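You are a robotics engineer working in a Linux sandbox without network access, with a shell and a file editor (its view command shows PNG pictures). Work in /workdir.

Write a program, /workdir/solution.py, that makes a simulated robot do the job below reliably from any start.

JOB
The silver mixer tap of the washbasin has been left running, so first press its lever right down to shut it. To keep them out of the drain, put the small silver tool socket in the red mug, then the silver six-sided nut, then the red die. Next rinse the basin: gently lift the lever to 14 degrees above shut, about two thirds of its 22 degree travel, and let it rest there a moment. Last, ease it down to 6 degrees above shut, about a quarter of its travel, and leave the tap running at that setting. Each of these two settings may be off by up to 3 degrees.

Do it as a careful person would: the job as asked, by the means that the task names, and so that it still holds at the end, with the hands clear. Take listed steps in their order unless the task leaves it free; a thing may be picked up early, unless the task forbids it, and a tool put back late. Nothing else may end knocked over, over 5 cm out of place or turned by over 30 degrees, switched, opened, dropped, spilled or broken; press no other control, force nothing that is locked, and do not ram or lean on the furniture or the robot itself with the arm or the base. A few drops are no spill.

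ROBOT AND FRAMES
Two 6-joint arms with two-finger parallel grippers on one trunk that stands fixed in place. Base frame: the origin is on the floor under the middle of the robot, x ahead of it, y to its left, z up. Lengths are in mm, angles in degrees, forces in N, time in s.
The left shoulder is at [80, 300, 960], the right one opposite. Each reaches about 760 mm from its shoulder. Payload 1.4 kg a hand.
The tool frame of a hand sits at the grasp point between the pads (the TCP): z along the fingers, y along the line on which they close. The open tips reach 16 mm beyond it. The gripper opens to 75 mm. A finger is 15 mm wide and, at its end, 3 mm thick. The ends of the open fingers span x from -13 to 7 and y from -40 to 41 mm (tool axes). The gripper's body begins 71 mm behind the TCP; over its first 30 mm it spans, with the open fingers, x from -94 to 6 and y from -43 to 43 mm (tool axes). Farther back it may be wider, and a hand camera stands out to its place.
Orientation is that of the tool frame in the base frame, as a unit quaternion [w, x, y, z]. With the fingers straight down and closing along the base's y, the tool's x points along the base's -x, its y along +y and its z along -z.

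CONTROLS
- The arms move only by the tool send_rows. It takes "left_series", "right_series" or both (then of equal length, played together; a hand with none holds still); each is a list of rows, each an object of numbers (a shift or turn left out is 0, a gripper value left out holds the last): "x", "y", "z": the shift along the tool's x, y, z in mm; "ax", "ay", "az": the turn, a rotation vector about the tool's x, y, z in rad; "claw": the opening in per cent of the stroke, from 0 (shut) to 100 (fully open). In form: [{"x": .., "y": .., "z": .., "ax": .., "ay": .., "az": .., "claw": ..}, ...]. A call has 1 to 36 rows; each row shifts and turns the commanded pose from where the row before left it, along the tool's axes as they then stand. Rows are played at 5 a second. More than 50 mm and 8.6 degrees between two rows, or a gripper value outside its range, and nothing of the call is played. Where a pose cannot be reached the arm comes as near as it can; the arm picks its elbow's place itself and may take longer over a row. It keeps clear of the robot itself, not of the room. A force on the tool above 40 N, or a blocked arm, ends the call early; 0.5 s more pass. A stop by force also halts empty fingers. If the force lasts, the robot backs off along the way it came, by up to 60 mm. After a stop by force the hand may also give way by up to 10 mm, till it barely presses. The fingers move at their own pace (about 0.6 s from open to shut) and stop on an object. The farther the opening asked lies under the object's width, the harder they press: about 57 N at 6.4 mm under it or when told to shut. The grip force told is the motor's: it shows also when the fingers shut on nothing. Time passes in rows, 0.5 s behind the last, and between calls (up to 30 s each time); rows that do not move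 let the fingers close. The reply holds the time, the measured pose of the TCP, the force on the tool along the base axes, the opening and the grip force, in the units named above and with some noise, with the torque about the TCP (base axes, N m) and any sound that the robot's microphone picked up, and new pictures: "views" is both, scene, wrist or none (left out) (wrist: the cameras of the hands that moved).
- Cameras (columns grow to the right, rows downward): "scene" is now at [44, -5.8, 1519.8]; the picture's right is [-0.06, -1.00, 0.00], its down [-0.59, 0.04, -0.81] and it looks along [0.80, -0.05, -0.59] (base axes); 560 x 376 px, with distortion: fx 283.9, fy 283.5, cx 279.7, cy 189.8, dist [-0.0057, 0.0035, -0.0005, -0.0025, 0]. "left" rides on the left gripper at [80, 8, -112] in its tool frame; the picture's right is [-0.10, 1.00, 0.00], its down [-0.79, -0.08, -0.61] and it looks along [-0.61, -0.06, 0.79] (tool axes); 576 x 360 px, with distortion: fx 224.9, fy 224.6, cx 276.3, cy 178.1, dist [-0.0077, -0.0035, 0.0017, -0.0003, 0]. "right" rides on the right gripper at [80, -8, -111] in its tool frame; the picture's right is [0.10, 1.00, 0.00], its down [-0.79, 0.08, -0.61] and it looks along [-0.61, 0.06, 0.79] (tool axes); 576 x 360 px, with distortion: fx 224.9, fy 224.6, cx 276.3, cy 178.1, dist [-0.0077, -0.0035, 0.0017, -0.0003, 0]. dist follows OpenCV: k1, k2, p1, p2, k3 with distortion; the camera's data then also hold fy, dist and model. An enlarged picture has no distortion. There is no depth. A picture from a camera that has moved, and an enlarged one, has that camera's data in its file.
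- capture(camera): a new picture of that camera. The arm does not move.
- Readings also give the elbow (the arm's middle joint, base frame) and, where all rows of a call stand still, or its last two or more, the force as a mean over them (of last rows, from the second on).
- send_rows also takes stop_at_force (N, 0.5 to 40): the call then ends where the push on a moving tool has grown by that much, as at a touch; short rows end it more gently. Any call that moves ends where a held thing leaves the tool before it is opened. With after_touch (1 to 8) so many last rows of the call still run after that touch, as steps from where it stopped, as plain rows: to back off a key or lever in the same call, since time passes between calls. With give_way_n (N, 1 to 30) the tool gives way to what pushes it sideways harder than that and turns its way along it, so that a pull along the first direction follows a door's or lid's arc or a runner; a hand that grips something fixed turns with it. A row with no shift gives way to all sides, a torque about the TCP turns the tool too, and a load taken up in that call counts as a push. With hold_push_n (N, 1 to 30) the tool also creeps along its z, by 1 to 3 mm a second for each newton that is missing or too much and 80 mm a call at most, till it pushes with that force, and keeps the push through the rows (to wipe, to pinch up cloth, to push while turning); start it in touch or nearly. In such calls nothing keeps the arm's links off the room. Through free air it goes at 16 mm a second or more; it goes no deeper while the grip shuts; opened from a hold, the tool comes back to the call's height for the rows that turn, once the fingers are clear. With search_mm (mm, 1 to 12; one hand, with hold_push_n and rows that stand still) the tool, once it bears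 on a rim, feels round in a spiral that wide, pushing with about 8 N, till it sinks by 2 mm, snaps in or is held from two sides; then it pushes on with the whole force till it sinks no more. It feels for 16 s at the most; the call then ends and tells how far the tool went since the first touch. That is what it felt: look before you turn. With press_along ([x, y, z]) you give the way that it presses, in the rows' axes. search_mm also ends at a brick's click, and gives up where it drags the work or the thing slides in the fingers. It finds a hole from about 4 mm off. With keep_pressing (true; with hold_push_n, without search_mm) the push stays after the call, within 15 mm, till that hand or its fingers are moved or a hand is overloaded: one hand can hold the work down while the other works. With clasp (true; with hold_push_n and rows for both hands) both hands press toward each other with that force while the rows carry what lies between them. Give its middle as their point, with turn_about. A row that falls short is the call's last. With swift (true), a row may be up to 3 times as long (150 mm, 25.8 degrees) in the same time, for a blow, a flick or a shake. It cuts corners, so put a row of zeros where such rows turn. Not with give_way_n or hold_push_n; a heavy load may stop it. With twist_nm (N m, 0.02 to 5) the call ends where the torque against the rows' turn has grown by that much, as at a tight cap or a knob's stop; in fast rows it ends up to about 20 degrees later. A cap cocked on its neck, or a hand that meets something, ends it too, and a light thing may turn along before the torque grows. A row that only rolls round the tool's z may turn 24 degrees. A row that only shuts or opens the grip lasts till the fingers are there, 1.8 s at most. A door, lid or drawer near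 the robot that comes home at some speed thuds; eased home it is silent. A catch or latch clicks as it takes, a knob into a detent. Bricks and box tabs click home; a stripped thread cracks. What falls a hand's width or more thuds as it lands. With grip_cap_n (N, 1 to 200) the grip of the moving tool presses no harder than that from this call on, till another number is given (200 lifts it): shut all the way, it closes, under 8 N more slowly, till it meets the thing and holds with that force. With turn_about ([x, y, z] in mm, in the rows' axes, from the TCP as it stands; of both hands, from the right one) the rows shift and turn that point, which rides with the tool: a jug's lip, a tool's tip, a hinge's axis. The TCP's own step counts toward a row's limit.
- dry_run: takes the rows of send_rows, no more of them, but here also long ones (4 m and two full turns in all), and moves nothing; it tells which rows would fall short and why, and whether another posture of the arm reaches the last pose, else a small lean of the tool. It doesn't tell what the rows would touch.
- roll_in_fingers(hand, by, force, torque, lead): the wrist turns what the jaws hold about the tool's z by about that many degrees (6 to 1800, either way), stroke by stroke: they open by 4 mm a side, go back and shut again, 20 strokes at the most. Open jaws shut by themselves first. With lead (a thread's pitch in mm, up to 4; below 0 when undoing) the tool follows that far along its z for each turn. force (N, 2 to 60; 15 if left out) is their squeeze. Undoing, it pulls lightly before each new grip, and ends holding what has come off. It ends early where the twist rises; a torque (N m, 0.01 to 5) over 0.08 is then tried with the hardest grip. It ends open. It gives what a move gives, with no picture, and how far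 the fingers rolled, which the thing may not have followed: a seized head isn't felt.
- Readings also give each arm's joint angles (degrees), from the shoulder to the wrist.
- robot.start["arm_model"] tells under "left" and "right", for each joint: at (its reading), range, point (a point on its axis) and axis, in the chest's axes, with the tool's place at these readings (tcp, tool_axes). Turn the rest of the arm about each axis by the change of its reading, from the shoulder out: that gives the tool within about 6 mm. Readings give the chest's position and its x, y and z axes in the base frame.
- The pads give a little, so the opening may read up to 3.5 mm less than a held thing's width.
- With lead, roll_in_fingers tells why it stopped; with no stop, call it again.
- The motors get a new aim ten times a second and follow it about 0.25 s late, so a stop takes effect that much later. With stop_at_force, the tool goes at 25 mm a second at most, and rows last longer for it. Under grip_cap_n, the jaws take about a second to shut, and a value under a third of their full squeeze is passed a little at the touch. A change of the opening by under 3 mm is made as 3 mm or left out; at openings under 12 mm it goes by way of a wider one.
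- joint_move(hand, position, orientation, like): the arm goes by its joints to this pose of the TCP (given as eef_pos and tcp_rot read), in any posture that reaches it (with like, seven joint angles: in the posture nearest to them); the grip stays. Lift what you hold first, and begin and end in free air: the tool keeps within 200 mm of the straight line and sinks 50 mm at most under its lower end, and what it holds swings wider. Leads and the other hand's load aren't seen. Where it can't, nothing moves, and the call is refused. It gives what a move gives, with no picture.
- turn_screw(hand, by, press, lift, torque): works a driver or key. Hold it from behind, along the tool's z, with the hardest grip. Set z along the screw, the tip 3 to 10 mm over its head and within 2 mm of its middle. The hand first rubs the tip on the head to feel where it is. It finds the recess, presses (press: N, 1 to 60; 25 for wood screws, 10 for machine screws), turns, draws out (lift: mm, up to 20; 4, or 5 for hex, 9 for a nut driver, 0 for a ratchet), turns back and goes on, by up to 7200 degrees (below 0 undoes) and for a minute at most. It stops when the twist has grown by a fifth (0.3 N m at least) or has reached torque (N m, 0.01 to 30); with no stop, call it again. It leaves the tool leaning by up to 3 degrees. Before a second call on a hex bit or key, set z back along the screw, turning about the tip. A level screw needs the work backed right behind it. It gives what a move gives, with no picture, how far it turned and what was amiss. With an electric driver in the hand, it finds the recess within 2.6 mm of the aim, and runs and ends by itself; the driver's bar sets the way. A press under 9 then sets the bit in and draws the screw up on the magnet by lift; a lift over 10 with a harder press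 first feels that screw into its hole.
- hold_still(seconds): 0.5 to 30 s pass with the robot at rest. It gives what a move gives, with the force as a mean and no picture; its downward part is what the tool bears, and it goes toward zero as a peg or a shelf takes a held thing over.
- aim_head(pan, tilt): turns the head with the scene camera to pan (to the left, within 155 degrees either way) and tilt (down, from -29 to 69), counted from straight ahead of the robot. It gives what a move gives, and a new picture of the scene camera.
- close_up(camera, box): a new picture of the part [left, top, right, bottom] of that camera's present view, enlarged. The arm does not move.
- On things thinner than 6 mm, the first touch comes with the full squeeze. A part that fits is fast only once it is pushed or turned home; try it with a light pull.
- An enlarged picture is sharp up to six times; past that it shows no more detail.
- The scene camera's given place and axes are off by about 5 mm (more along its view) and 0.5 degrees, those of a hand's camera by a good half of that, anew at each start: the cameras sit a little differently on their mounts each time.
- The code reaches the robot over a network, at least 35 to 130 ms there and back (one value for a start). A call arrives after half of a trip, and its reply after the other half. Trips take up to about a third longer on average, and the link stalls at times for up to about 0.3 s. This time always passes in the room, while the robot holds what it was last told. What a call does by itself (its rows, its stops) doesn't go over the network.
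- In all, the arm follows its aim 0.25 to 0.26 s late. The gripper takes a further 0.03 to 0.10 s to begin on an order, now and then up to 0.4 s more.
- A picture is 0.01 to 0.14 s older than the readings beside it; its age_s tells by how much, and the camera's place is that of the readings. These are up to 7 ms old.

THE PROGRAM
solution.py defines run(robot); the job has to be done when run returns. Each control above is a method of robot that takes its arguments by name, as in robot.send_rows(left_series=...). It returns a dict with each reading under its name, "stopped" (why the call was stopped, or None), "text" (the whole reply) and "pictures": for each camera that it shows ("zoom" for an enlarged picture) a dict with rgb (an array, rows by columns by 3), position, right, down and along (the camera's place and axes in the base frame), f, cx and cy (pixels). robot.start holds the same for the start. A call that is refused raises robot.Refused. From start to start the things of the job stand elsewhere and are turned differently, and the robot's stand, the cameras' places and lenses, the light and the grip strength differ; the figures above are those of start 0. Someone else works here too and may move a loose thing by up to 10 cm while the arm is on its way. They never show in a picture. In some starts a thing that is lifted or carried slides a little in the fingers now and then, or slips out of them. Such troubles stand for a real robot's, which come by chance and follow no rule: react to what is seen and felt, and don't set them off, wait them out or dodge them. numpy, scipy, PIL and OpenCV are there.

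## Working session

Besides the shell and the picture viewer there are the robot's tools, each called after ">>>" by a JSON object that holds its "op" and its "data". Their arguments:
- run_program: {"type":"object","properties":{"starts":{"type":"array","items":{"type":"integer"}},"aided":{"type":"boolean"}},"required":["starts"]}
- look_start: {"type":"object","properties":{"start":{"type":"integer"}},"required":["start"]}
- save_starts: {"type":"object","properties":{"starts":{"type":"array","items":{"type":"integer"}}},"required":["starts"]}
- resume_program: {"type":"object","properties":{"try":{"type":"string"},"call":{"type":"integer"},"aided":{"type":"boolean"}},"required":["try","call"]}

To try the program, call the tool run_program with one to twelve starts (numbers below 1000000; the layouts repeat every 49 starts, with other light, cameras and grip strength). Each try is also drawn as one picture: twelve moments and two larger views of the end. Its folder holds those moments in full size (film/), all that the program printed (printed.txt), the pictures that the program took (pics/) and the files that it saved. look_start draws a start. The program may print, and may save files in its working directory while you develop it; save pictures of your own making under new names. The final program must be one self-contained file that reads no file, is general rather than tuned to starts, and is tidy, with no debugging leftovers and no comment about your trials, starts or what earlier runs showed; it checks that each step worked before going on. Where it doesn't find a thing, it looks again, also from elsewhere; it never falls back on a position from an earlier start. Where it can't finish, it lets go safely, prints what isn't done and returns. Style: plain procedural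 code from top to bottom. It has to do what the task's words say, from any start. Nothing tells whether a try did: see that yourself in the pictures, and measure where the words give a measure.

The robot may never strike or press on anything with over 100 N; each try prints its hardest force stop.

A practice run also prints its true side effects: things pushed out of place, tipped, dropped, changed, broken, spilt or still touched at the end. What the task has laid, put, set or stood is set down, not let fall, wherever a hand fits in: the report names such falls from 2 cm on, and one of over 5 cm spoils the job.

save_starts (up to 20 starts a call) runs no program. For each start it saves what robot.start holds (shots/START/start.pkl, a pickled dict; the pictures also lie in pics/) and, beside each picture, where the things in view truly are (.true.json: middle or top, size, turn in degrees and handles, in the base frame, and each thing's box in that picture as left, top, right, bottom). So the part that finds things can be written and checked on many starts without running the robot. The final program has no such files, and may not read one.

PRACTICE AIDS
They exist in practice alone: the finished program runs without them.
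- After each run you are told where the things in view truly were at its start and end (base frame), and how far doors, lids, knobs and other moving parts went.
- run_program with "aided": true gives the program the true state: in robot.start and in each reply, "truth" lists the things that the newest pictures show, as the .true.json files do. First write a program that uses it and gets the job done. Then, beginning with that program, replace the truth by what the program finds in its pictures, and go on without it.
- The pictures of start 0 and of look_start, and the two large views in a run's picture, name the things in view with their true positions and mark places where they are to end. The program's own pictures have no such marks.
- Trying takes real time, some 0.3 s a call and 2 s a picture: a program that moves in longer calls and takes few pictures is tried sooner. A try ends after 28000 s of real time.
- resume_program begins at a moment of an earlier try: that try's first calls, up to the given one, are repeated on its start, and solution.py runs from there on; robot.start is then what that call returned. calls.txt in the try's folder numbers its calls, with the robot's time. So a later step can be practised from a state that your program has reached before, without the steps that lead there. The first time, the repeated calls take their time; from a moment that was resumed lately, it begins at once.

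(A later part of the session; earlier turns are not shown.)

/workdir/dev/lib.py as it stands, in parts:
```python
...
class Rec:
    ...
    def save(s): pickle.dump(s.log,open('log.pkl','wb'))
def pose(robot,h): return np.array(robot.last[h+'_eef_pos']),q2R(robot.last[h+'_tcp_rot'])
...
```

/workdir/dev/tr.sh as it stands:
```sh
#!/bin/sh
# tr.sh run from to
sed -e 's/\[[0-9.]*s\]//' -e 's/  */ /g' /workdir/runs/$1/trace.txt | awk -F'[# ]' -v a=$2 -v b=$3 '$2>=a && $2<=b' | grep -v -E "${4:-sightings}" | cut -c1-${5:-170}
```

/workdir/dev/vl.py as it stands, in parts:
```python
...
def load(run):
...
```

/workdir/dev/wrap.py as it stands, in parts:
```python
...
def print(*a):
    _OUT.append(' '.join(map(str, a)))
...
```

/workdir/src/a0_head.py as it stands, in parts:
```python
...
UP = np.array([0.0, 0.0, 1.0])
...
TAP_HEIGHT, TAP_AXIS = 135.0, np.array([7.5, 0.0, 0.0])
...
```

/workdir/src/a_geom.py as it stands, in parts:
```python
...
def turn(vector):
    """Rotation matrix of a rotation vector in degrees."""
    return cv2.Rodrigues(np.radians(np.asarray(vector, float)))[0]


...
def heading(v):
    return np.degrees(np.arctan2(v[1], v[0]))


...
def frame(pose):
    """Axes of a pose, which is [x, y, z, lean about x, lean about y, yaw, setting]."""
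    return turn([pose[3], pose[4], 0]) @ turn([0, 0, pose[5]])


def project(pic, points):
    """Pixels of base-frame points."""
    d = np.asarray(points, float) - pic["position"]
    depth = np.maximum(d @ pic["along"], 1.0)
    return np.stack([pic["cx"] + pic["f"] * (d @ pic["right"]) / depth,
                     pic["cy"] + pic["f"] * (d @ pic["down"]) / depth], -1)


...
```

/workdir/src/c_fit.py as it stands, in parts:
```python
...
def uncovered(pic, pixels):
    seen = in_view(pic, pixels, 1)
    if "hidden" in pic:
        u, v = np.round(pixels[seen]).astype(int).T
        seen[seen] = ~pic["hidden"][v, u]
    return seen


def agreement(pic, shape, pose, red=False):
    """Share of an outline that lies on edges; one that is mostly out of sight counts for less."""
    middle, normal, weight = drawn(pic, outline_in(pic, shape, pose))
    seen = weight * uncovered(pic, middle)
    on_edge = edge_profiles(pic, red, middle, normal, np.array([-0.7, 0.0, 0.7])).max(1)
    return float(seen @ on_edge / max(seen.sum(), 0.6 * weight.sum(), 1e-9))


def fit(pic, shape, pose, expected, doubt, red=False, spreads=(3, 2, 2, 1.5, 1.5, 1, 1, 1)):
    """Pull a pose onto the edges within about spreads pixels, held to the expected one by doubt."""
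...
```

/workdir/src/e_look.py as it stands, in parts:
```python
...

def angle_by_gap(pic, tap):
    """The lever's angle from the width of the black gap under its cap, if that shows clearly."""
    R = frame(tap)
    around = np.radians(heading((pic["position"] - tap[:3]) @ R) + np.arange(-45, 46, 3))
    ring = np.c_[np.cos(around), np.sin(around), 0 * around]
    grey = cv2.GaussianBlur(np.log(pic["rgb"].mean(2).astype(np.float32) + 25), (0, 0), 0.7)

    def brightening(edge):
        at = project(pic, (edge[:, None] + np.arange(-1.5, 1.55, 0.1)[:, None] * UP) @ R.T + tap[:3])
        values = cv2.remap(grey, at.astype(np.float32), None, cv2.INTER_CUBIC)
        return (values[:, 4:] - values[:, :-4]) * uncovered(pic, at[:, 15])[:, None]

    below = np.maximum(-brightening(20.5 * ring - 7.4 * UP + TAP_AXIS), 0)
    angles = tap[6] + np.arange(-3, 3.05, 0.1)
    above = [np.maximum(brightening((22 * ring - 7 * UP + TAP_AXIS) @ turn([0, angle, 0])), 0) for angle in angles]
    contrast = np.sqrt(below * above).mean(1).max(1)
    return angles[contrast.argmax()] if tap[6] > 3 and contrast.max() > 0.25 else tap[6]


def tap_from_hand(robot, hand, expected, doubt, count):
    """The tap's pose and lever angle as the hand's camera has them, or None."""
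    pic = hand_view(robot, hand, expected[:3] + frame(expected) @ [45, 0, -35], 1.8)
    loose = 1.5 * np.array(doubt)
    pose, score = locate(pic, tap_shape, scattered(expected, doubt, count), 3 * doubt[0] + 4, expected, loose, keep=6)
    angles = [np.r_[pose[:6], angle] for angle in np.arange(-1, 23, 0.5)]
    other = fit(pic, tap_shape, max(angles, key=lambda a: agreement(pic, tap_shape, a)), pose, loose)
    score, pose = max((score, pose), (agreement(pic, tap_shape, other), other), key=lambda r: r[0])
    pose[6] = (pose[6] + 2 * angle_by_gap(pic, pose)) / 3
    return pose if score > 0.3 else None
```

```bash
cd /workdir/dev && cat > g3.py <<'EOF'
from vl import *
D=[d for d in pickle.load(open('tapviews.pkl','rb')) if d['cam']=='right']
def gap(pic,tap,lin,half=4,blur=0.7):
    R = frame(tap)
    around = np.radians(heading((pic["position"] - tap[:3]) @ R) + np.arange(-45, 46, 3))
    ring = np.c_[np.cos(around), np.sin(around), 0 * around]
    g=pic["rgb"].mean(2).astype(np.float32)
    g={0:np.log(g+25),1:g/100,2:(g/100)**2.2}[lin]
    grey = cv2.GaussianBlur(g, (0, 0), blur)
    def brightening(edge):
        at = project(pic, (edge[:, None] + np.arange(-1.5, 1.55, 0.1)[:, None] * UP) @ R.T + tap[:3])
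        values = cv2.remap(grey, at.astype(np.float32), None, cv2.INTER_CUBIC)
        return (values[:, 4:] - values[:, :-4]) * uncovered(pic, at[:, 15])[:, None]
    below = np.maximum(-brightening(20.5 * ring - 7.4 * UP + TAP_AXIS), 0)
    angles = tap[6] + np.arange(-3, 3.05, 0.1)
    above = [np.maximum(brightening((22 * ring - 7 * UP + TAP_AXIS) @ turn([0, angle, 0])), 0) for angle in angles]
    contrast = np.sqrt(below * above).mean(1).max(1)
    return angles[contrast.argmax()],contrast.max()
rows=[]
for d in D:
    pic=d['pic']; p=d['pose'].copy()
    p=fit(pic,tap_shape,p,p,[3,3,3,.9,.9,.9,6])
    dist=np.linalg.norm(pic['position']-p[:3])
    rows.append((int(d['run'].split('start')[1]),d['i'],dist,d['true'],p[6]-d['true'],*[gap(pic,p,l)[0]-d['true'] for l in (0,1,2)],agreement(pic,tap_shape,p)))
    for k in [k for k in pic if not isinstance(k,str)]: del pic[k]
rows=np.array(rows); np.save('g3.npy',rows)
for s in np.unique(rows[:,0]):
    for lo,hi in ((-1,3),(3,9),(9,17),(17,23)):
        r=rows[(rows[:,0]==s)&(rows[:,3]>lo)&(rows[:,3]<=hi)&(rows[:,2]<230)]
        if len(r): print(int(s),lo,hi,len(r),'mean',r[:,4:8].mean(0),'sd',r[:,4:8].std(0),'dist %.0f'%r[:,2].mean(), '%.2f'%r[:,8].mean())
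EOF
python g3.py
```

```text
1 -1 3 10 mean [-0.3  2.2  2.3  2.4] sd [0.1 1.  0.8 0.5] dist 214 0.56
1 3 9 4 mean [-0.1 -0.4  0.3  1.2] sd [0.2 0.1 0.2 0. ] dist 209 0.57
1 9 17 11 mean [ 0.1 -0.3  0.4  1.1] sd [0.1 0.1 0.1 0.1] dist 210 0.55
1 17 23 3 mean [-0.  -0.5  0.2  0.8] sd [0.1 0.1 0.1 0.2] dist 217 0.58
3 -1 3 9 mean [-0.3  2.7  2.7  2.7] sd [0.1 0.1 0.1 0.1] dist 211 0.51
3 3 9 3 mean [-0.4 -1.7 -0.4  0.8] sd [0.3 0.2 0.2 0.3] dist 213 0.53
3 9 17 11 mean [-0.3 -2.  -0.6  0.8] sd [0.4 0.2 0.3 0.2] dist 213 0.51
3 17 23 2 mean [ 0.8 -1.6 -0.1  1. ] sd [0.1 0.  0.2 0.1] dist 213 0.44
4 -1 3 10 mean [-0.3  2.2  2.3  2.4] sd [0.1 0.8 0.7 0.5] dist 207 0.52
4 3 9 5 mean [-0.  -0.1  0.5  1.2] sd [0.1 0.2 0.2 0.1] dist 203 0.53
4 9 17 9 mean [ 0.2 -0.1  0.4  1.1] sd [0.2 0.2 0.2 0.1] dist 203 0.52
4 17 23 3 mean [-0.1 -0.5  0.1  0.8] sd [0.1 0.  0.1 0.1] dist 209 0.53
6 -1 3 10 mean [-0.2  2.   2.2  2.4] sd [0.1 0.4 0.5 0.5] dist 215 0.51
6 3 9 3 mean [0.1 0.3 0.9 1.2] sd [0.1 0.1 0.1 0.1] dist 211 0.53
6 9 17 13 mean [0.2 0.5 0.8 1.1] sd [0.2 0.2 0.1 0.2] dist 211 0.50
6 17 23 3 mean [0.7 0.5 1.  1.2] sd [0.5 0.2 0.1 0.2] dist 217 0.50
7 -1 3 9 mean [-0.2  2.5  2.5  2.6] sd [0.1 0.7 0.6 0.4] dist 211 0.54
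7 3 9 4 mean [-0.1 -1.2 -0.1  1.1] sd [0.2 0.5 0.4 0.2] dist 209 0.56
7 9 17 10 mean [-0.1 -1.4 -0.2  1. ] sd [0.2 0.3 0.2 0.2] dist 206 0.54
7 17 23 3 mean [-0.4 -2.1 -0.4  0.5] sd [0.4 0.4 0.2 0.3] dist 215 0.56
8 -1 3 10 mean [-0.3  2.4  2.5  2.6] sd [0.1 0.6 0.5 0.4] dist 213 0.53
8 3 9 5 mean [-0.1 -0.6  0.1  1.1] sd [0.2 0.1 0.2 0.1] dist 210 0.55
8 9 17 10 mean [ 0.1 -0.7  0.1  1.2] sd [0.2 0.2 0.2 0.2] dist 209 0.52
8 17 23 3 mean [ 0.  -0.8 -0.   0.8] sd [0.  0.1 0.1 0. ] dist 215 0.55
```

```bash
cd /workdir && for r in runs/016_*; do echo $r; grep angle_by_gap $r/trace.txt | awk '{printf "%s:%.1f ", $1, $5-$9}'; echo; done; ls runs | head -60 | tr '\n' ' '
```

```text
runs/016_start1
#15:-2.0 #17:-3.0 #19:1.2 #21:0.7 #23:0.3 #25:0.1 #27:-0.1 #29:-0.1 #31:-0.1 #33:0.0 #35:-0.3 #37:-0.2 #39:-0.2 #43:-0.3 #46:1.5 #113:-3.1 #115:-3.8 #117:-2.3 #119:-1.3 #121:0.0 #123:-0.4 #125:-0.3 #127:-0.4 #129:-0.3 #131:-0.3 #133:-0.2 #135:-0.1 #137:0.0 #141:0.3 #144:0.1 #146:0.3 #148:0.3 #150:0.1 #152:0.3 #154:0.0 #156:-0.2 #158:-0.2 #160:0.2 #163:0.0 #166:-0.1 
runs/016_start3
#15:2.7 #17:2.9 #19:2.3 #21:1.2 #23:0.4 #25:0.6 #27:-0.5 #29:-0.1 #31:-0.2 #33:-0.1 #37:-0.3 #40:1.4 #177:2.2 #179:0.8 #181:0.8 #183:0.9 #185:-0.3 #187:-0.4 #189:-0.3 #191:-0.5 #193:-0.4 #195:-0.4 #197:-0.1 #201:0.0 #204:-0.1 #206:0.1 #208:-0.4 #210:-0.6 #212:-0.8 #214:-0.7 #216:-0.7 #218:-0.6 #221:0.0 #224:0.0 
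runs/016_start4
#15:1.8 #17:0.4 #19:0.2 #21:0.0 #23:-0.2 #25:0.0 #27:-0.2 #29:-0.2 #31:-0.3 #33:-0.3 #35:-0.2 #40:-0.4 #43:-0.2 #110:0.7 #112:0.2 #114:-0.2 #116:-0.1 #118:0.0 #120:-0.4 #122:-0.3 #124:-0.3 #126:-0.1 #128:0.0 #130:0.0 #134:0.5 #137:0.3 #139:0.4 #141:0.4 #143:0.7 #145:0.1 #147:-0.2 #149:0.2 #151:0.0 #154:0.0 #157:-0.3 
runs/016_start6
#15:1.3 #17:1.9 #19:1.4 #21:1.2 #23:0.4 #25:0.2 #27:0.3 #29:-0.1 #31:-0.1 #33:-0.2 #35:-0.1 #40:-0.2 #43:0.2 #129:1.0 #131:0.3 #133:0.0 #135:-0.4 #137:-0.2 #139:-0.2 #141:-0.1 #143:-0.4 #145:0.3 #147:0.3 #149:0.2 #153:0.2 #156:0.3 #158:0.3 #160:0.4 #162:0.4 #164:0.0 #166:-0.3 #168:0.0 #170:0.3 #172:0.0 #174:0.3 #177:0.0 #180:-0.3 
runs/016_start7
#15:0.7 #17:0.1 #19:0.3 #21:0.1 #23:-0.3 #25:-0.4 #27:-0.4 #29:0.0 #31:-0.1 #33:-0.1 #35:-0.2 #40:-0.4 #43:0.9 #111:3.0 #113:0.9 #115:0.4 #117:0.0 #119:-0.2 #121:-0.4 #123:-0.5 #125:-0.3 #127:0.0 #129:-0.1 #131:0.9 #135:0.3 #138:0.2 #140:0.1 #142:-0.1 #144:-0.3 #146:-0.3 #148:-0.1 #150:-0.5 #153:0.0 #156:0.2 
runs/016_start8
#15:0.5 #17:0.2 #19:0.1 #21:0.0 #23:0.0 #25:0.1 #27:-0.1 #29:-0.2 #31:-0.1 #33:-0.1 #35:-0.2 #40:-0.3 #43:-0.3 #113:1.6 #115:0.4 #117:-0.5 #119:-0.4 #121:-0.2 #123:-0.4 #125:-0.5 #127:-0.6 #129:0.1 #131:0.1 #133:0.0 #135:0.2 #139:0.4 #142:0.5 #144:0.1 #146:0.3 #148:-0.1 #150:-0.1 #152:-0.1 #154:-0.2 #156:-0.5 #159:0.1 #162:-0.4 
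002_start1 004_start0 005_start0 006_start0 007_start0 008_start0 008_start10 009_start0 010_start0 010_start16 010_start19 011_start0 011_start10 011_start11 011_start12 011_start16 011_start2 011_start3 011_start5 012_start0 013_start10 014_start0 015_start10 015_start16 015_start2 015_start5 016_start1 016_start3 016_start4 016_start6 016_start7 016_start8 
```

```bash
cd /workdir && python - <<'EOF'
import re
s=open('src/e_look.py').read()
s=s.replace('''grey = cv2.GaussianBlur(np.log(pic["rgb"].mean(2).astype(np.float32) + 25), (0, 0), 0.7)''','''light = cv2.GaussianBlur((pic["rgb"].mean(2).astype(np.float32) / 100) ** 2.2, (0, 0), 0.7)''')
s=s.replace('values = cv2.remap(grey, at','values = cv2.remap(light, at')
s=s.replace('20.5 * ring - 7.4 * UP + TAP_AXIS), 0)','20.5 * ring - 7.7 * UP + TAP_AXIS), 0)').replace('(22 * ring - 7 * UP + TAP_AXIS) @ turn([0, angle, 0])','(22 * ring - 6.75 * UP + TAP_AXIS) @ turn([0, angle, 0])')
s=s.replace('pose[6] = (pose[6] + 2 * angle_by_gap(pic, pose)) / 3','pose[6] = (pose[6] + angle_by_gap(pic, pose)) / 2')
open('src/e_look.py','w').write(s)
EOF
cd dev && cat > g4.py <<'EOF'
from vl import *
import re
D=[d for d in pickle.load(open('tapviews.pkl','rb')) if d['cam']=='right']
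src=open('/workdir/src/e_look.py').read(); a=src.index('def angle_by_gap'); b=src.index('def tap_from_hand')
exec(src[a:b].replace('return angles[contrast.argmax()] if tap[6] > 3 and contrast.max() > 0.25 else tap[6]','return angles[contrast.argmax()],contrast.max()'))
last=None
for d in D:
    tr=open(f'/workdir/runs/{d["run"]}/trace.txt').read()
    f=float(re.search(rf'#{d["i"]} t\d+ angle_by_gap fit (\S+)',tr)[1]); p=d['pose'].copy(); p[6]=f
    g,c=angle_by_gap(d['pic'],p)
    if d['run']!=last: print('\n',d['run']); last=d['run']
    if f>3: print(f"{f-d['true']:.1f}/{g-d['true']:.1f}({c:.2f})",end=' ')
EOF
python g4.py
```

```text
 016_start1
-2.0/1.0(0.09) -3.0/0.0(0.41) 1.2/0.1(0.44) 0.7/-0.3(0.35) 0.3/-0.3(0.34) 0.1/-0.4(0.39) -0.1/-0.3(0.32) -0.1/-0.3(0.31) -0.1/0.0(0.28) -0.2/0.0(0.37) -0.1/-0.4(0.30) 0.0/-0.2(0.31) 0.3/-0.1(0.38) 0.1/-0.3(0.42) 0.3/-0.1(0.30) 0.3/-0.2(0.31) 0.1/-0.2(0.36) 0.3/0.0(0.30) 0.0/0.2(0.26) -0.2/-0.2(0.21) -0.2/-0.3(0.29) 0.2/0.0(0.39) 0.0/-0.2(0.21) -0.1/0.1(0.27) 
 016_start3
2.7/1.6(0.26) 2.9/0.4(0.44) 2.3/0.2(0.42) 1.2/-0.2(0.46) 0.4/-0.2(0.30) 0.6/-0.4(0.50) -0.5/-0.1(0.39) -0.4/-0.4(0.40) -0.1/-0.5(0.44) 0.0/-0.6(0.53) -0.1/-1.0(0.45) 0.1/-0.3(0.37) -0.4/-0.4(0.44) -0.6/-0.6(0.41) -0.8/-0.4(0.34) -0.7/-0.5(0.31) -0.7/-0.6(0.28) -0.6/-0.2(0.42) 0.0/-0.1(0.44) 0.0/0.1(0.33) 
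 016_start4
1.8/0.7(0.26) 0.4/-0.4(0.34) 0.2/-0.2(0.33) 0.0/-0.4(0.43) -0.2/-0.6(0.35) 0.0/-0.2(0.33) -0.2/-0.1(0.29) -0.1/-0.2(0.40) 0.0/0.0(0.26) 0.0/0.0(0.31) 0.5/-0.2(0.38) 0.3/-0.3(0.42) 0.4/-0.2(0.32) 0.4/-0.1(0.28) 0.7/0.0(0.33) 0.1/-0.2(0.24) -0.2/-0.1(0.23) 0.2/-0.1(0.27) 0.0/0.0(0.29) 0.0/0.0(0.25) -0.3/0.1(0.27) 
 016_start6
1.3/0.5(0.29) 1.9/0.1(0.44) 1.4/0.3(0.49) 1.2/0.0(0.52) 0.4/0.1(0.36) 0.2/0.0(0.37) 0.3/0.0(0.44) 0.3/0.0(0.44) 0.3/-0.2(0.46) 0.2/-0.3(0.33) 0.2/-0.1(0.36) 0.3/0.1(0.50) 0.3/0.1(0.40) 0.4/-0.1(0.45) 0.4/-0.3(0.38) 0.0/-0.1(0.40) -0.3/-0.2(0.29) 0.0/0.2(0.29) 0.3/0.1(0.32) 0.0/-0.1(0.45) 0.3/0.0(0.39) 0.0/-0.2(0.52) -0.3/-0.2(0.44) 
 016_start7
0.7/-0.3(0.17) 0.1/-0.8(0.24) 0.3/-0.4(0.30) 0.1/-0.5(0.32) -0.3/-0.5(0.24) -0.4/-0.5(0.21) -0.4/-0.3(0.25) 0.0/0.1(0.21) 0.0/-0.2(0.24) -0.1/-0.4(0.22) 0.9/-0.1(0.32) 0.3/-0.2(0.28) 0.2/-0.5(0.28) 0.1/-0.1(0.20) -0.1/-0.1(0.21) -0.3/-0.3(0.25) -0.3/-0.3(0.19) -0.1/0.1(0.16) -0.5/-0.9(0.22) 0.0/0.1(0.26) 0.2/0.0(0.21) 
 016_start8
0.5/-0.3(0.32) 0.2/-0.6(0.37) 0.1/-0.3(0.58) 0.0/-0.3(0.48) 0.0/-0.5(0.50) 0.1/-0.6(0.42) -0.1/0.0(0.44) 0.1/-0.2(0.43) 0.1/-0.2(0.38) 0.0/-0.1(0.34) 0.2/-0.1(0.48) 0.4/-0.3(0.55) 0.5/-0.2(0.40) 0.1/-0.1(0.37) 0.3/-0.2(0.39) -0.1/-0.2(0.37) -0.1/0.0(0.26) -0.1/-0.7(0.25) -0.2/0.0(0.34) -0.5/-0.5(0.42) 0.1/0.0(0.45) -0.4/-0.1(0.39) 
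```

```bash
cd /workdir && python - <<'EOF'
s=open('src/e_look.py').read()
s=s.replace('contrast.max() > 0.25','contrast.max() > 0.14')
s=s.replace('''    pose[6] = (pose[6] + angle_by_gap(pic, pose)) / 2
    return pose if score > 0.3 else None''','''    pose[6] = np.clip((pose[6] + angle_by_gap(pic, pose)) / 2, 0, 22)
    return fit(pic, tap_shape, pose, pose, np.r_[loose[:6], 0.01]) if score > 0.3 else None''')
open('src/e_look.py','w').write(s)
EOF
dev/tr.sh 016_start3 43 125 'sightings|angle_by' 175
```

```text
#43 t53 tap_from_head [ 623.4 -580.3 983.8 0.1 0.1 138.1 0.3] true [621.0, -575.0, 985.0] -0.0 s0.47 
#43 t53 shut_tap ==> True 
#44 t53 survey mug [ 611.6 -108.5 945. 0. 0. ] err [ -3.4 -18.5 47. ] at [ 323.6 -343.5] | socket [ 412. -271.6 863. 0. 0. ] err [ 4. -2.6 -0. ] at [363.5 -88.9] | nut [ 510.1
#44 t53 plan_grasp socket right dir 5 swing -0 tilt 25 gap 74 
#45 t57 go right [ 409. -271.8 990. ] err [ 0. 1.1 -2.7] lean 1 q4 99 F [-3.3, -0.3, -0.9] 
#46 t58 go right [ 409. -271.8 931.8] err [-0.2 0. -2.1] lean 0 q4 112 F [0.2, -0.3, 3.2] 
#47 t58 thing_from_hand socket [-1.8 4.7 -4.5 0.1 0.4 0. 0. ] in tool [28.1 4.9 65.5] w 40.0 s0.62 
#48 t60 go right [ 407.2 -267.1 894.3] err [-0.6 -0.1 -1.9] lean 0 q4 119 F [-3.9, -1.2, 0.3] 
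#49 t60 thing_from_hand socket [ 4.1 5.3 -7.6 -0.2 -1.1 -0. -0. ] in tool [ 6.7 0.2 37.7] w 40.0 s0.58 
#50 t61 go right [ 413.1 -266.5 891.2] err [ 0.4 -0.7 -1.1] lean 0 q4 117 F [-2.9, -0.3, -0.1] 
#51 t61 thing_from_hand socket [ 4.7 5.4 -7.5 0.1 -1.3 -0.1 -0. ] in tool [11.5 0.9 32.8] w 40.0 s0.58 
#52 t63 go right [ 413.7 -266.4 856.3] err [ 1.2 -0.4 8.5] lean 0 q4 122 F [-2.0, -1.0, 8.4] 
#53 t63 thing_from_hand socket [ 2.6 4.8 -5.3 0.8 0.4 -0.1 -0. ] in tool [3.3 0.1 6.3] w 39.8 s0.56 
#54 t65 go right [ 414.9 -266.8 882.8] err [ 1.8 -0.1 2.2] lean 0 q4 117 F [0.5, -0.5, -2.4] 
#55 t67 go right [ 409.9 -267.1 855.2] err [2.8 0. 9.7] lean 1 q4 123 F [-0.6, -0.2, 10.7] 
#56 t67 thing_from_hand socket [ 3.6 4.2 -5.7 0.8 0.6 -0. -0. ] in tool [ 0.7 -0.5 8.1] w 39.8 s0.54 
#57 t69 go right [ 412.7 -267.1 882.9] err [ 2.3 -0.2 2.6] lean 0 q4 118 F [-0.1, 0.1, -1.5] 
#58 t71 go right [ 410.8 -267.9 851.1] err [ 2.8 -0.1 13.3] lean 1 q4 123 F [-5.5, -0.9, 12.0] 
#59 t71 thing_from_hand socket [ 2.9 3.5 -5.6 0.8 0.9 -0. 0. ] in tool [ 1.9 -0.1 6.9] w 39.8 s0.55 
#60 t73 go right [ 413.6 -268. 882.4] err [1.9 0.3 3.2] lean 0 q4 118 F [-2.1, -0.4, -1.6] 
#60 t73 pick_up ==> False 
#61 t74 grip right 40 -> 40.0 0.1 N at [ 415.4 -267.6 885.6] 
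#62 t76 go right [ 415.4 -267.6 965.6] err [1.6 0.2 2.7] lean 0 q4 103 F [0.3, 0.3, -2.4] 
#63 t77 go right [ 415.4 -267.6 990. ] err [ 1.2 -0.1 2.4] lean 0 q4 98 F [0.1, 0.3, -1.9] 
#64 t80 go right [ 231.2 -534.2 1010. ] err [-0.8 1.2 2.4] lean 0 q4 143 F [1.2, 0.6, 1.6] 
#65 t80 survey mug [ 611.6 -108.5 945. 0. 0. ] err [ -3.4 -18.5 47. ] at [ 323.6 -343.5] | socket [ 412. -271.5 863. 0. 0. ] err [ 4. -2.5 -0. ] at [363.5 -88.9] | nut [ 510.1
#65 t80 plan_grasp socket right dir 5 swing -0 tilt 25 gap 74 
#66 t84 go right [ 409. -271.8 990. ] err [ 1.1 0.8 -1.5] lean 0 q4 99 F [-3.2, -1.1, -2.5] 
#67 t85 go right [ 409. -271.8 931.8] err [-0.4 0.1 -2.1] lean 1 q4 112 F [-0.9, -0.2, 1.4] 
#68 t85 thing_from_hand socket [-1.3 4.9 -5.2 -0.2 0.1 -0. 0. ] in tool [27.6 5. 66.4] w 40.0 s0.62 
#69 t87 go right [ 407.7 -266.8 893.6] err [ 1.1 0.2 -1.8] lean 0 q4 119 F [0.2, -0.5, 1.1] 
#70 t87 thing_from_hand socket [ 4.1 5.1 -7.8 -0.1 -1.1 -0. -0. ] in tool [ 8.7 -0.5 36.3] w 40.0 s0.58 
#71 t89 go right [ 413. -266.7 856. ] err [-0.6 -0.6 8.5] lean 0 q4 122 F [-5.6, -0.6, 11.1] 
#72 t89 thing_from_hand socket [ 4.1 4.2 -6.1 1.1 0.2 -0.1 -0. ] in tool [-0.2 -0.4 8.5] w 39.8 s0.54 
#73 t91 go right [ 412.4 -267.3 882.5] err [1.9 0.3 2.2] lean 0 q4 118 F [0.5, 0.3, -1.7] 
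#74 t93 go right [ 413.5 -267.8 853.9] err [ 1.9 0.7 10.5] lean 0 q4 122 F [-3.5, -0.3, 11.6] 
#75 t93 thing_from_hand socket [ 3.4 3.2 -5.8 0.9 0.6 -0. -0. ] in tool [ 3.2 -1.3 6.5] w 39.8 s0.55 
#76 t95 go right [ 415.4 -267.1 882.4] err [2.4 0.9 3.9] lean 0 q4 117 F [6.5, 0.1, 0.6] 
#77 t97 go right [ 411.2 -269.5 850.8] err [ 3.2 1.1 13.5] lean 1 q4 123 F [-1.1, 0.1, 14.1] 
#78 t97 thing_from_hand socket [ 3.4 3. -5.8 0.8 0.8 -0. 0. ] in tool [ 2.1 -0.3 6.8] w 39.8 s0.53 
#79 t99 go right [ 414.4 -268.4 882.3] err [1.8 0. 2.6] lean 0 q4 118 F [0.9, 0.0, -4.0] 
#79 t99 pick_up ==> False 
#80 t100 grip right 40 -> 40.0 0.0 N at [ 416.2 -268.3 884.8] 
#81 t101 go right [ 416.2 -268.3 964.8] err [2.1 0.4 2.9] lean 0 q4 103 F [1.9, -1.5, -0.5] 
#82 t103 go right [ 416.2 -268.3 990. ] err [ 1.9 -0.2 1.3] lean 0 q4 98 F [-0.4, 0.2, -1.7] 
#83 t105 go right [ 231.2 -534.2 1010. ] err [-0.2 1.2 2.6] lean 1 q4 143 F [1.7, 0.6, 3.1] 
#84 t105 survey mug [ 611.6 -108.5 945. 0. 0. ] err [ -3.4 -18.5 47. ] at [ 323.6 -343.5] | socket [ 412. -271.6 863. 0. 0. ] err [ 4. -2.6 -0. ] at [363.5 -88.9] | nut [ 510.
#84 t105 plan_grasp socket right dir 5 swing -0 tilt 25 gap 74 
#85 t109 go right [ 409. -271.8 990. ] err [ 1.8 1.1 -2.2] lean 0 q4 99 F [-7.7, -2.8, -4.7] 
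#86 t111 go right [ 409. -271.8 931.8] err [ 0.9 -0.3 -2. ] lean 0 q4 112 F [0.5, 0.1, 1.4] 
#87 t111 thing_from_hand socket [-1.8 5.5 -4.8 -0.3 0.2 0. 0. ] in tool [29.2 6.1 65.4] w 40.0 s0.63 
#88 t112 go right [ 407.1 -266.3 894. ] err [ 0.7 0.3 -2.4] lean 0 q4 119 F [0.2, -0.4, 1.8] 
#89 t112 thing_from_hand socket [ 4.2 4.9 -7.4 -0.3 -1.2 -0. -0. ] in tool [ 7.5 -1.3 36.2] w 40.0 s0.58 
#90 t113 go right [ 413.2 -266.9 891.4] err [ 0.6 -0.1 -2.8] lean 1 q4 117 F [-3.5, 0.7, -2.1] 
#91 t113 thing_from_hand socket [ 5. 4.3 -7.7 0.1 -1.3 -0.1 -0. ] in tool [10.8 -0.5 31.7] w 40.0 s0.59 
#92 t116 go right [ 414. -267.5 856.1] err [1.8 1. 8.5] lean 0 q4 122 F [0.2, -1.2, 11.9] 
#93 t116 thing_from_hand socket [ 2.9 3.8 -5.6 1.1 0.5 -0.1 -0. ] in tool [ 4. -1.1 6. ] w 39.8 s0.55 
#94 t118 go right [ 415.8 -266.5 882.6] err [ 2.5 -0.2 2.2] lean 0 q4 117 F [1.0, 0.4, -2.5] 
#95 t120 go right [ 409.9 -268.7 854.9] err [3.9 1.1 9.7] lean 0 q4 123 F [0.1, 0.1, 10.5] 
#96 t120 thing_from_hand socket [ 3.2 3. -5.7 1. 0.7 -0.1 -0. ] in tool [ 2. -1. 7.2] w 39.8 s0.53 
#97 t122 go right [ 413.8 -267.6 882.6] err [1.9 0.8 1.4] lean 0 q4 118 F [-0.1, 0.3, -2.5] 
#98 t124 go right [ 409.4 -270. 851.3] err [ 3.9 1.6 12.9] lean 1 q4 124 F [-1.1, -0.5, 12.7] 
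#99 t124 thing_from_hand socket [-2.1 2.1 -3.4 0.5 2.6 -0.1 0. ] in tool [ 5.2 -0.8 2.6] w 39.8 s0.57 
#100 t126 go right [ 413.3 -268.4 882.2] err [1.5 0.2 1.3] lean 0 q4 118 F [-0.9, 0.1, -2.1] 
#100 t126 pick_up ==> False 
#101 t127 grip right 40 -> 40.0 0.0 N at [ 414.8 -268.3 883.5] 
#102 t128 go right [ 414.8 -268.3 963.5] err [ 1.4 -0.5 1.5] lean 0 q4 104 F [0.4, 0.1, -1.8] 
#103 t130 go right [ 414.8 -268.3 990. ] err [ 1.6 -0.3 1.8] lean 0 q4 98 F [0.8, -0.3, -1.8] 
#104 t132 go right [ 231.2 -534.2 1010. ] err [1.5 1.3 3.5] lean 0 q4 143 F [4.0, -0.7, 2.6] 
#105 t132 survey mug [ 611.6 -108.5 945. 0. 0. ] err [ -3.4 -18.5 47. ] at [ 323.7 -343.5] | socket [ 412. -271.5 863. 0. 0. ] err [ 4. -2.5 -0. ] at [363.5 -88.9] | nut [ 510
#105 t132 plan_grasp socket right dir 5 swing 0 tilt 25 gap 74 
#106 t136 go right [ 408.9 -271.8 990. ] err [ 2.6 -0.3 -2. ] lean 1 q4 99 F [-7.6, -0.7, -3.9] 
#107 t138 go right [ 408.9 -271.8 931.8] err [ 1.4 -0.6 -2.2] lean 0 q4 112 F [-1.1, -1.2, 1.5] 
#108 t138 thing_from_hand socket [-4.7 5.3 -1.8 1.3 1.4 0. 0. ] in tool [30.7 6.3 61.3] w 40.0 s0.62 
#109 t139 go right [ 404.3 -266.4 897. ] err [ 0.9 0.1 -1.8] lean 1 q4 119 F [0.1, -0.3, 2.2] 
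#110 t139 thing_from_hand socket [ 3. 4.9 -7. -0.3 -0.9 -0. 0. ] in tool [ 7.4 -1.2 39.7] w 40.0 s0.59 
#111 t140 go right [ 411.9 -266.9 891.8] err [ 0.7 -0. -1.3] lean 1 q4 117 F [-2.6, -0.2, -0.3] 
#112 t140 thing_from_hand socket [ 4.5 4.2 -7.6 0.1 -1.4 -0.1 -0. ] in tool [10.9 -0.8 33.5] w 40.0 s0.58 
#113 t142 go right [ 413.4 -267.5 856.3] err [1.9 0.2 8.3] lean 0 q4 122 F [-0.4, 0.7, 10.5] 
#114 t142 thing_from_hand socket [ 3.3 3.2 -5.5 0.9 0.4 -0.1 -0. ] in tool [ 3.1 -1.1 6.4] w 39.8 s0.54 
#115 t144 go right [ 415.3 -267.3 882.6] err [2.6 0.2 3.3] lean 0 q4 117 F [-0.6, 0.3, -2.5] 
#116 t146 go right [ 410.7 -269.2 855. ] err [2.6 1. 9.4] lean 1 q4 123 F [-1.3, -1.3, 10.5] 
#117 t146 thing_from_hand socket [-1.8 2.3 -3.2 -0. 2.2 -0.1 0. ] in tool [ 4.9 -0.8 2.8] w 39.8 s0.56 
#118 t148 go right [ 413.3 -268.2 882.4] err [2.6 0.1 3.3] lean 0 q4 118 F [0.7, -1.4, -1.9] 
#119 t150 go right [ 402.5 -270.8 856.5] err [4.9 0.3 8.4] lean 0 q4 125 F [1.2, 0.1, 8.4] 
#120 t150 thing_from_hand socket [-1.5 2. -3.3 0.4 2.4 -0.2 0. ] in tool [-0.6 0.7 6. ] w 39.8 s0.57 
#121 t153 grip right 0 -> 16.1 60.4 N at [ 408. -265.5 864.2] 
#121 t153 pick_up ==> True 
#122 t155 go right [ 408. -265.5 944.2] err [ 3.1 -0.8 1.1] lean 0 q4 110 F [-0.5, -0.1, -2.7] 
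#123 t156 go right [ 408. -265.5 990. ] err [ 1. -0.7 0.2] lean 0 q4 100 F [0.7, -0.9, -1.9] 
#124 t160 go right [ 616. -107. 990.] err [ 0.6 -0.7 -5.4] lean 1 q4 32 F [-0.2, -1.3, 0.6] 
#125 t160 thing_from_hand mug [-8.9 7. -1.5 2.2 1.1 -0.8 0. ] in tool [34.5 10.3 25. ] w 15.9 s0.74 
```

```bash
cd /workdir && dev/tr.sh 016_start6 44 110 'sightings|angle_by' 175; python dev/sum.py 016
```

```text
#44 t48 go right [ 642.2 -158.7 1011.8] err [ 0.7 1.1 -1.7] lean 0 q4 108 F [7.6, 0.1, -0.6] 
#45 t52 go right [ 345.9 -347.7 1010. ] err [0.5 1.7 2.4] lean 1 q4 143 F [2.4, 0.8, 1.8] 
#46 t52 tap_from_head [ 865.3 -137.4 986.7 0. -0. 182. 1.8] true [844.0, -138.0, 985.0] -0.0 s0.50 
#46 t52 shut_tap ==> True 
#47 t52 survey mug [523.4 196.1 945.4 -0.3 0. ] err [ 15.4 -14.9 47.4] at [ 330.2 -345. ] | socket [481.8 61.3 863. 0. 0. ] err [14.8 1.3 -0. ] at [ 376.5 -211.7] | nut [483.6
#47 t52 plan_grasp socket left dir -37 swing -7 tilt 25 gap 13 
#48 t56 go left [479.4 63.1 990. ] err [-1.5 -0.4 -1.7] lean 0 q4 56 F [-9.9, 4.9, -4.7] 
#49 t57 go left [479.4 63.1 931.8] err [-1.2 0.2 -2.3] lean 1 q4 72 F [6.1, -3.6, 0.9] 
#50 t57 thing_from_hand socket [-12.8 1.8 0.4 -0.3 -1. 0.1 -0. ] in tool [34. -5.6 57.2] w 40.0 s0.64 
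#51 t59 go left [466.6 65. 899.2] err [-0.2 0.4 -2.3] lean 1 q4 83 F [5.4, -2.8, 0.1] 
#52 t59 thing_from_hand socket [-13.4 -0.8 0.4 -0.1 -0.2 0.2 -0. ] in tool [ 9.8 -2.6 32.4] w 40.0 s0.66 
#53 t61 go left [466. 62.4 864.2] err [-0.5 0.3 1.6] lean 0 q4 88 F [1.5, 0.8, 4.4] 
#54 t61 thing_from_hand socket [-13.4 -0.7 0.3 0. 0.6 0.3 -0. ] in tool [-2.2 0.1 3.8] w 40.0 s0.69 
#55 t63 grip left 0 -> 15.5 56.6 N at [463.2 59.3 866. ] 
#55 t63 pick_up ==> True 
#56 t65 go left [463.2 59.3 946. ] err [-1.6 1.1 -2.3] lean 0 q4 73 F [0.3, -1.1, -2.4] 
#57 t66 go left [463.2 59.3 990. ] err [-0.8 1.2 -2.8] lean 0 q4 61 F [-9.6, 5.4, -5.0] 
#58 t69 go left [521. 196.7 990.4] err [-0.4 1.1 -3. ] lean 1 q4 48 F [-6.0, 1.3, -3.2] 
#59 t69 thing_from_hand mug [-15.2 -1. 0.2 -0.5 1.1 -0.6 0. ] in tool [24.7 -5.3 35.6] w 15.5 s0.72 
#60 t70 go left [505.8 195.6 975.7] err [ 0.7 -0. -2. ] lean 0 q4 62 F [6.3, -1.0, 1.1] 
#61 t70 thing_from_hand mug [-14.9 -3.4 0.2 -0.5 0.8 -0.6 0. ] in tool [ 7. -2.3 27.3] w 15.5 s0.68 
#62 t72 go left [506.1 193.3 938.7] err [-1.9 -0.2 -2.1] lean 1 q4 71 F [5.3, -1.0, 0.3] 
#63 t72 thing_from_hand mug [-13.5 -3.2 0.2 -0.4 0.8 -0.5 0. ] in tool [-8.4 1. -6.7] w 15.5 s0.64 
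#64 t74 grip left 24 -> 24.5 0.0 N at [504.2 194. 936.4] 
#64 t74 put_in_mug ==> True 
#65 t75 go left [504.2 194. 990. ] err [-1.2 1.1 -1. ] lean 0 q4 56 F [-6.5, 0.6, -2.6] 
#66 t78 go left [ 341.3 370.1 1010. ] err [0.1 0.1 4.2] lean 1 q4 143 F [3.9, -0.9, 3.1] 
#66 t78 stow ==> True 
#67 t78 survey mug [523.3 196.1 945.4 -0.2 0. ] err [ 15.3 -14.9 47.4] at [ 330.4 -345. ] | nut [483.6 113. 854. -4.3 -0. ] err [13.6 2. 0. ] at [ 372.8 -263.3] | die [494.4 -
#67 t78 plan_grasp nut left dir 25 swing 49 tilt 45 gap 17 
#68 t81 go left [477. 109.9 990. ] err [-2.6 -1.6 -2. ] lean 1 q4 80 F [-4.3, 4.6, -2.3] 
#69 t82 go left [477. 109.9 930.2] err [-1. -0.9 -2.7] lean 0 q4 93 F [-0.7, -0.7, 2.0] 
#70 t82 thing_from_hand nut [-19.8 1.8 0.2 0.1 2.2 -8.2 0. ] in tool [57.8 10.5 45.8] w 40.5 s0.73 
#71 t84 go left [457.2 111.7 897.4] err [-2.1 -0.7 -2.3] lean 0 q4 103 F [3.8, -2.6, 0.2] 
#72 t84 thing_from_hand nut [-17. -0.9 -2.3 0.2 2.5 -9.2 0. ] in tool [22.7 -3.9 38.6] w 40.5 s0.73 
#73 t85 go left [460.1 109. 894.9] err [-0.3 -0.4 -0.4] lean 0 q4 101 F [-3.3, 3.8, 1.0] 
#74 t85 thing_from_hand nut [-16.3 -0.3 -2.7 0.5 2.6 -8.9 0. ] in tool [24.5 0.7 36.6] w 40.5 s0.73 
#75 t87 go left [460.8 109.6 859.5] err [-1. -0.2 1.8] lean 1 q4 106 F [0.1, -1.7, 5.6] 
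#76 t87 thing_from_hand nut [-15.8 -0.5 -3. -0.1 3.8 -8.7 0. ] in tool [ 1.1 -0.7 13.4] w 40.5 s0.68 
#77 t90 grip left 0 -> 15.0 55.5 N at [460.5 111.3 861.7] 
#77 t90 pick_up ==> True 
#78 t92 go left [460.5 111.3 941.7] err [-1.7 0.3 -0.8] lean 0 q4 94 F [0.8, -0.6, -2.1] 
#79 t93 go left [460.5 111.3 990. ] err [-1.5 0.5 -0.7] lean 0 q4 84 F [1.4, -0.3, -2.2] 
#80 t96 go left [520.9 196.6 990.4] err [-0.1 1. -1.3] lean 0 q4 48 F [-3.2, 1.1, -0.7] 
#81 t96 thing_from_hand mug [-15. -1.4 0. -0.4 1.1 -0.6 0. ] in tool [25.7 -5.7 37.1] w 15.0 s0.77 
#82 t97 go left [505.8 195.2 975.5] err [ 0.2 0.3 -1.9] lean 0 q4 62 F [10.6, -2.8, 3.9] 
#83 t97 thing_from_hand mug [-14.8 -3.4 0.1 -0.5 0.8 -0.7 0. ] in tool [ 6.7 -2.2 27.4] w 15.0 s0.72 
#84 t99 go left [506. 193.2 936.5] err [-1.7 1.6 -2.1] lean 0 q4 71 F [6.7, -0.4, 0.7] 
#85 t99 thing_from_hand mug [-13.8 -3.5 0.2 -0.4 0.7 -0.5 0. ] in tool [-9. -1.1 -8.8] w 15.0 s0.62 
#86 t100 grip left 24 -> 24.0 0.0 N at [504. 193.6 934.3] 
#86 t100 put_in_mug ==> True 
#87 t102 go left [504. 193.6 990. ] err [-0.9 0.3 -1.2] lean 0 q4 56 F [-6.9, 1.4, -3.0] 
#88 t104 go left [ 341.3 370.1 1010. ] err [0.2 0.7 2.5] lean 0 q4 143 F [2.9, -1.2, 2.7] 
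#88 t104 stow ==> True 
#89 t104 survey mug [523.3 196.1 945.4 -0.2 0. ] err [ 15.3 -14.9 47.4] at [ 330.4 -345. ] | die [494.4 -6.4 858. 13.8 0. ] err [15.4 0.6 -0. ] at [ 366.2 -143.6] 
#89 t104 plan_grasp die left dir -70 swing -35 tilt 25 gap 34 
#90 t108 go left [493.4 -3.5 990. ] err [-2.1 -0.6 0. ] lean 4 q4 28 F [-5.3, 3.4, -1.7] 
#91 t109 go left [493.4 -3.5 931.8] err [-0.9 0.5 -6. ] lean 1 q4 38 F [-1.3, -1.0, 0.8] 
#92 t109 thing_from_hand die [-13.9 4.1 4. 0.4 -2.1 14.8 0. ] in tool [ 30.8 -10.8 56.1] w 40.0 s0.86 
#93 t111 go left [479.5 0.5 902.8] err [-0.1 0.5 -2.3] lean 0 q4 57 F [5.8, -3.3, 0.6] 
#94 t111 thing_from_hand die [-16.3 5.3 7. 0.2 -0. 11.1 0. ] in tool [13.5 -1.7 32.8] w 40.0 s0.91 
#95 t113 go left [477.1 1.8 870.9] err [-0.7 1. -1.1] lean 0 q4 65 F [5.5, -2.9, 0.7] 
#96 t113 thing_from_hand die [-15.1 2.9 4.7 0.7 1.1 9.8 0. ] in tool [-3.2 0.6 9.3] w 40.0 s0.85 
#97 t114 go left [476.4 2.8 887.8] err [0.6 0.6 1. ] lean 0 q4 61 F [4.3, -2.6, -0.3] 
#98 t116 go left [479.2 -2.3 868.5] err [-2.7 0.6 -3. ] lean 1 q4 63 F [-4.7, 4.2, -0.2] 
#99 t116 thing_from_hand die [-14.8 2.1 3.7 0.2 1.2 9.3 0. ] in tool [-1.6 2.1 4.9] w 40.0 s0.86 
#100 t118 grip left 0 -> 36.4 56.1 N at [476. -2. 865.5] 
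#100 t118 pick_up ==> False 
#101 t119 grip left 40 -> 40.3 0.0 N at [475.5 -1.8 864.6] 
#102 t121 go left [475.5 -1.8 944.6] err [-1.3 0.9 -3. ] lean 0 q4 43 F [-3.9, 3.2, -1.7] 
#103 t122 go left [475.5 -1.8 990. ] err [-0.4 0.9 -4.3] lean 1 q4 28 F [8.6, -6.1, 3.7] 
#104 t126 go left [ 341.3 370.1 1010. ] err [-0.7 -0.1 2.6] lean 0 q4 143 F [2.4, -0.1, 1.8] 
#105 t126 survey mug [523.3 196.1 945.4 -0.2 0. ] err [ 15.3 -14.9 47.4] at [ 330.4 -345. ] | die [494.4 -6.4 858. 13.8 0. ] err [15.4 0.6 -0. ] at [ 366.2 -143.6] 
#105 t126 plan_grasp die left dir -70 swing -35 tilt 25 gap 34 
#106 t130 go left [493.4 -3.5 990. ] err [-3. 0.1 -1.1] lean 4 q4 28 F [-0.5, 0.0, 0.5] 
#107 t131 go left [493.4 -3.5 931.8] err [-1.6 0.6 -5.8] lean 1 q4 38 F [5.0, -3.0, 1.9] 
#108 t131 thing_from_hand die [-13.8 4.1 4.3 0.4 -2.3 14.9 0. ] in tool [ 30.4 -10.1 56.2] w 40.3 s0.86 
#109 t132 go left [479.6 0.5 903.1] err [-0.1 0.3 -2.2] lean 0 q4 57 F [6.6, -3.7, 0.2] 
#110 t132 thing_from_hand die [-16.6 5.4 7.5 0.1 0.1 10.9 0. ] in tool [14. -2. 32.6] w 40.3 s0.92 
016_start1 angle err [-3.8,1.5] hold [14.3] end 5.2 min tap score 0.42 calls 170 The job is done.
   G/rel [-3.4 0.1 5.1] [-7.2 1.3 -8.7] [ 0.3 -0.3 11.3] [ -7. -0.1 -10.2] [-1.3 1. 7.5] [ -6.6 0.5 -10.8]
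   moved ['#80 nut [-2. -5.  0.]']
016_start3 angle err [-1.8,2.9] hold [14.8] end 7.5 min tap score 0.39 calls 228 The job is done.
   G/rel [-0.6 0.7 6. ] [ -3. -1.4 -10.2] [ 2.9 -0.4 12.9] [-1.8 -0.7 -8.8] [0.8 1.6 8.9] [ -0.7 1.4 -10.3]
   moved ['#121 socket [0. 5. 0.]', '#130 mug [1. 0. 0.]']
016_start4 angle err [-0.4,1.8] hold [15.0] end 5.9 min tap score 0.5 calls 161 The job is done.
   G/rel [-1.6 -0.6 5. ] [-6.6 -0.2 -8.2] [ 2.1 0.3 10.8] [-7.4 0. -9.6] [-0. -0.6 6.7] [ 5. -2.7 -0.7]
   moved ['#64 mug [-1.  0.  0.]']
016_start6 angle err [-0.4,1.1] hold [12.8] end 5.7 min tap score 0.43 calls 184 The job is done.
   G/rel [-2.2 0.1 3.8] [-8.4 1. -6.7] [ 1.1 -0.7 13.4] [-9. -1.1 -8.8] [-1.6 2.1 4.9] [ 3.8 -2.5 10. ] [-8.6 0.7 -7.4]
   moved ['#55 socket [-3. -6.  0.]']
016_start7 angle err [-1.6,3.0] hold [14.9] end 7.5 min tap score 0.47 calls 160 The job is done.
   G/rel [-2. -0.6 5.4] [-6.2 -3.1 -9.3] [ 4.1 -1.5 11.8] [-5.4 -2.1 -9.2] [1.5 0.5 9. ] [-5.6 -2.5 -7.6]
   moved ['#65 mug [-1.  0.  0.]', '#76 nut [4. 7. 0.]']
016_start8 angle err [-0.9,1.6] hold [15.2] end 7.2 min tap score 0.45 calls 166 The job is done.
   G/rel [-1. 1.6 4.6] [-8.6 1.1 -5.8] [ 1. -0.7 12.6] [-7. 0.7 -7.9] [0.8 0.8 7.9] [ 0.3 0.6 -6.7]
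   moved ['#55 socket [-7. -8.  0.]', '#64 mug [-1.  0.  0.]', '#100 dice [-10.   6.   0.]']
```

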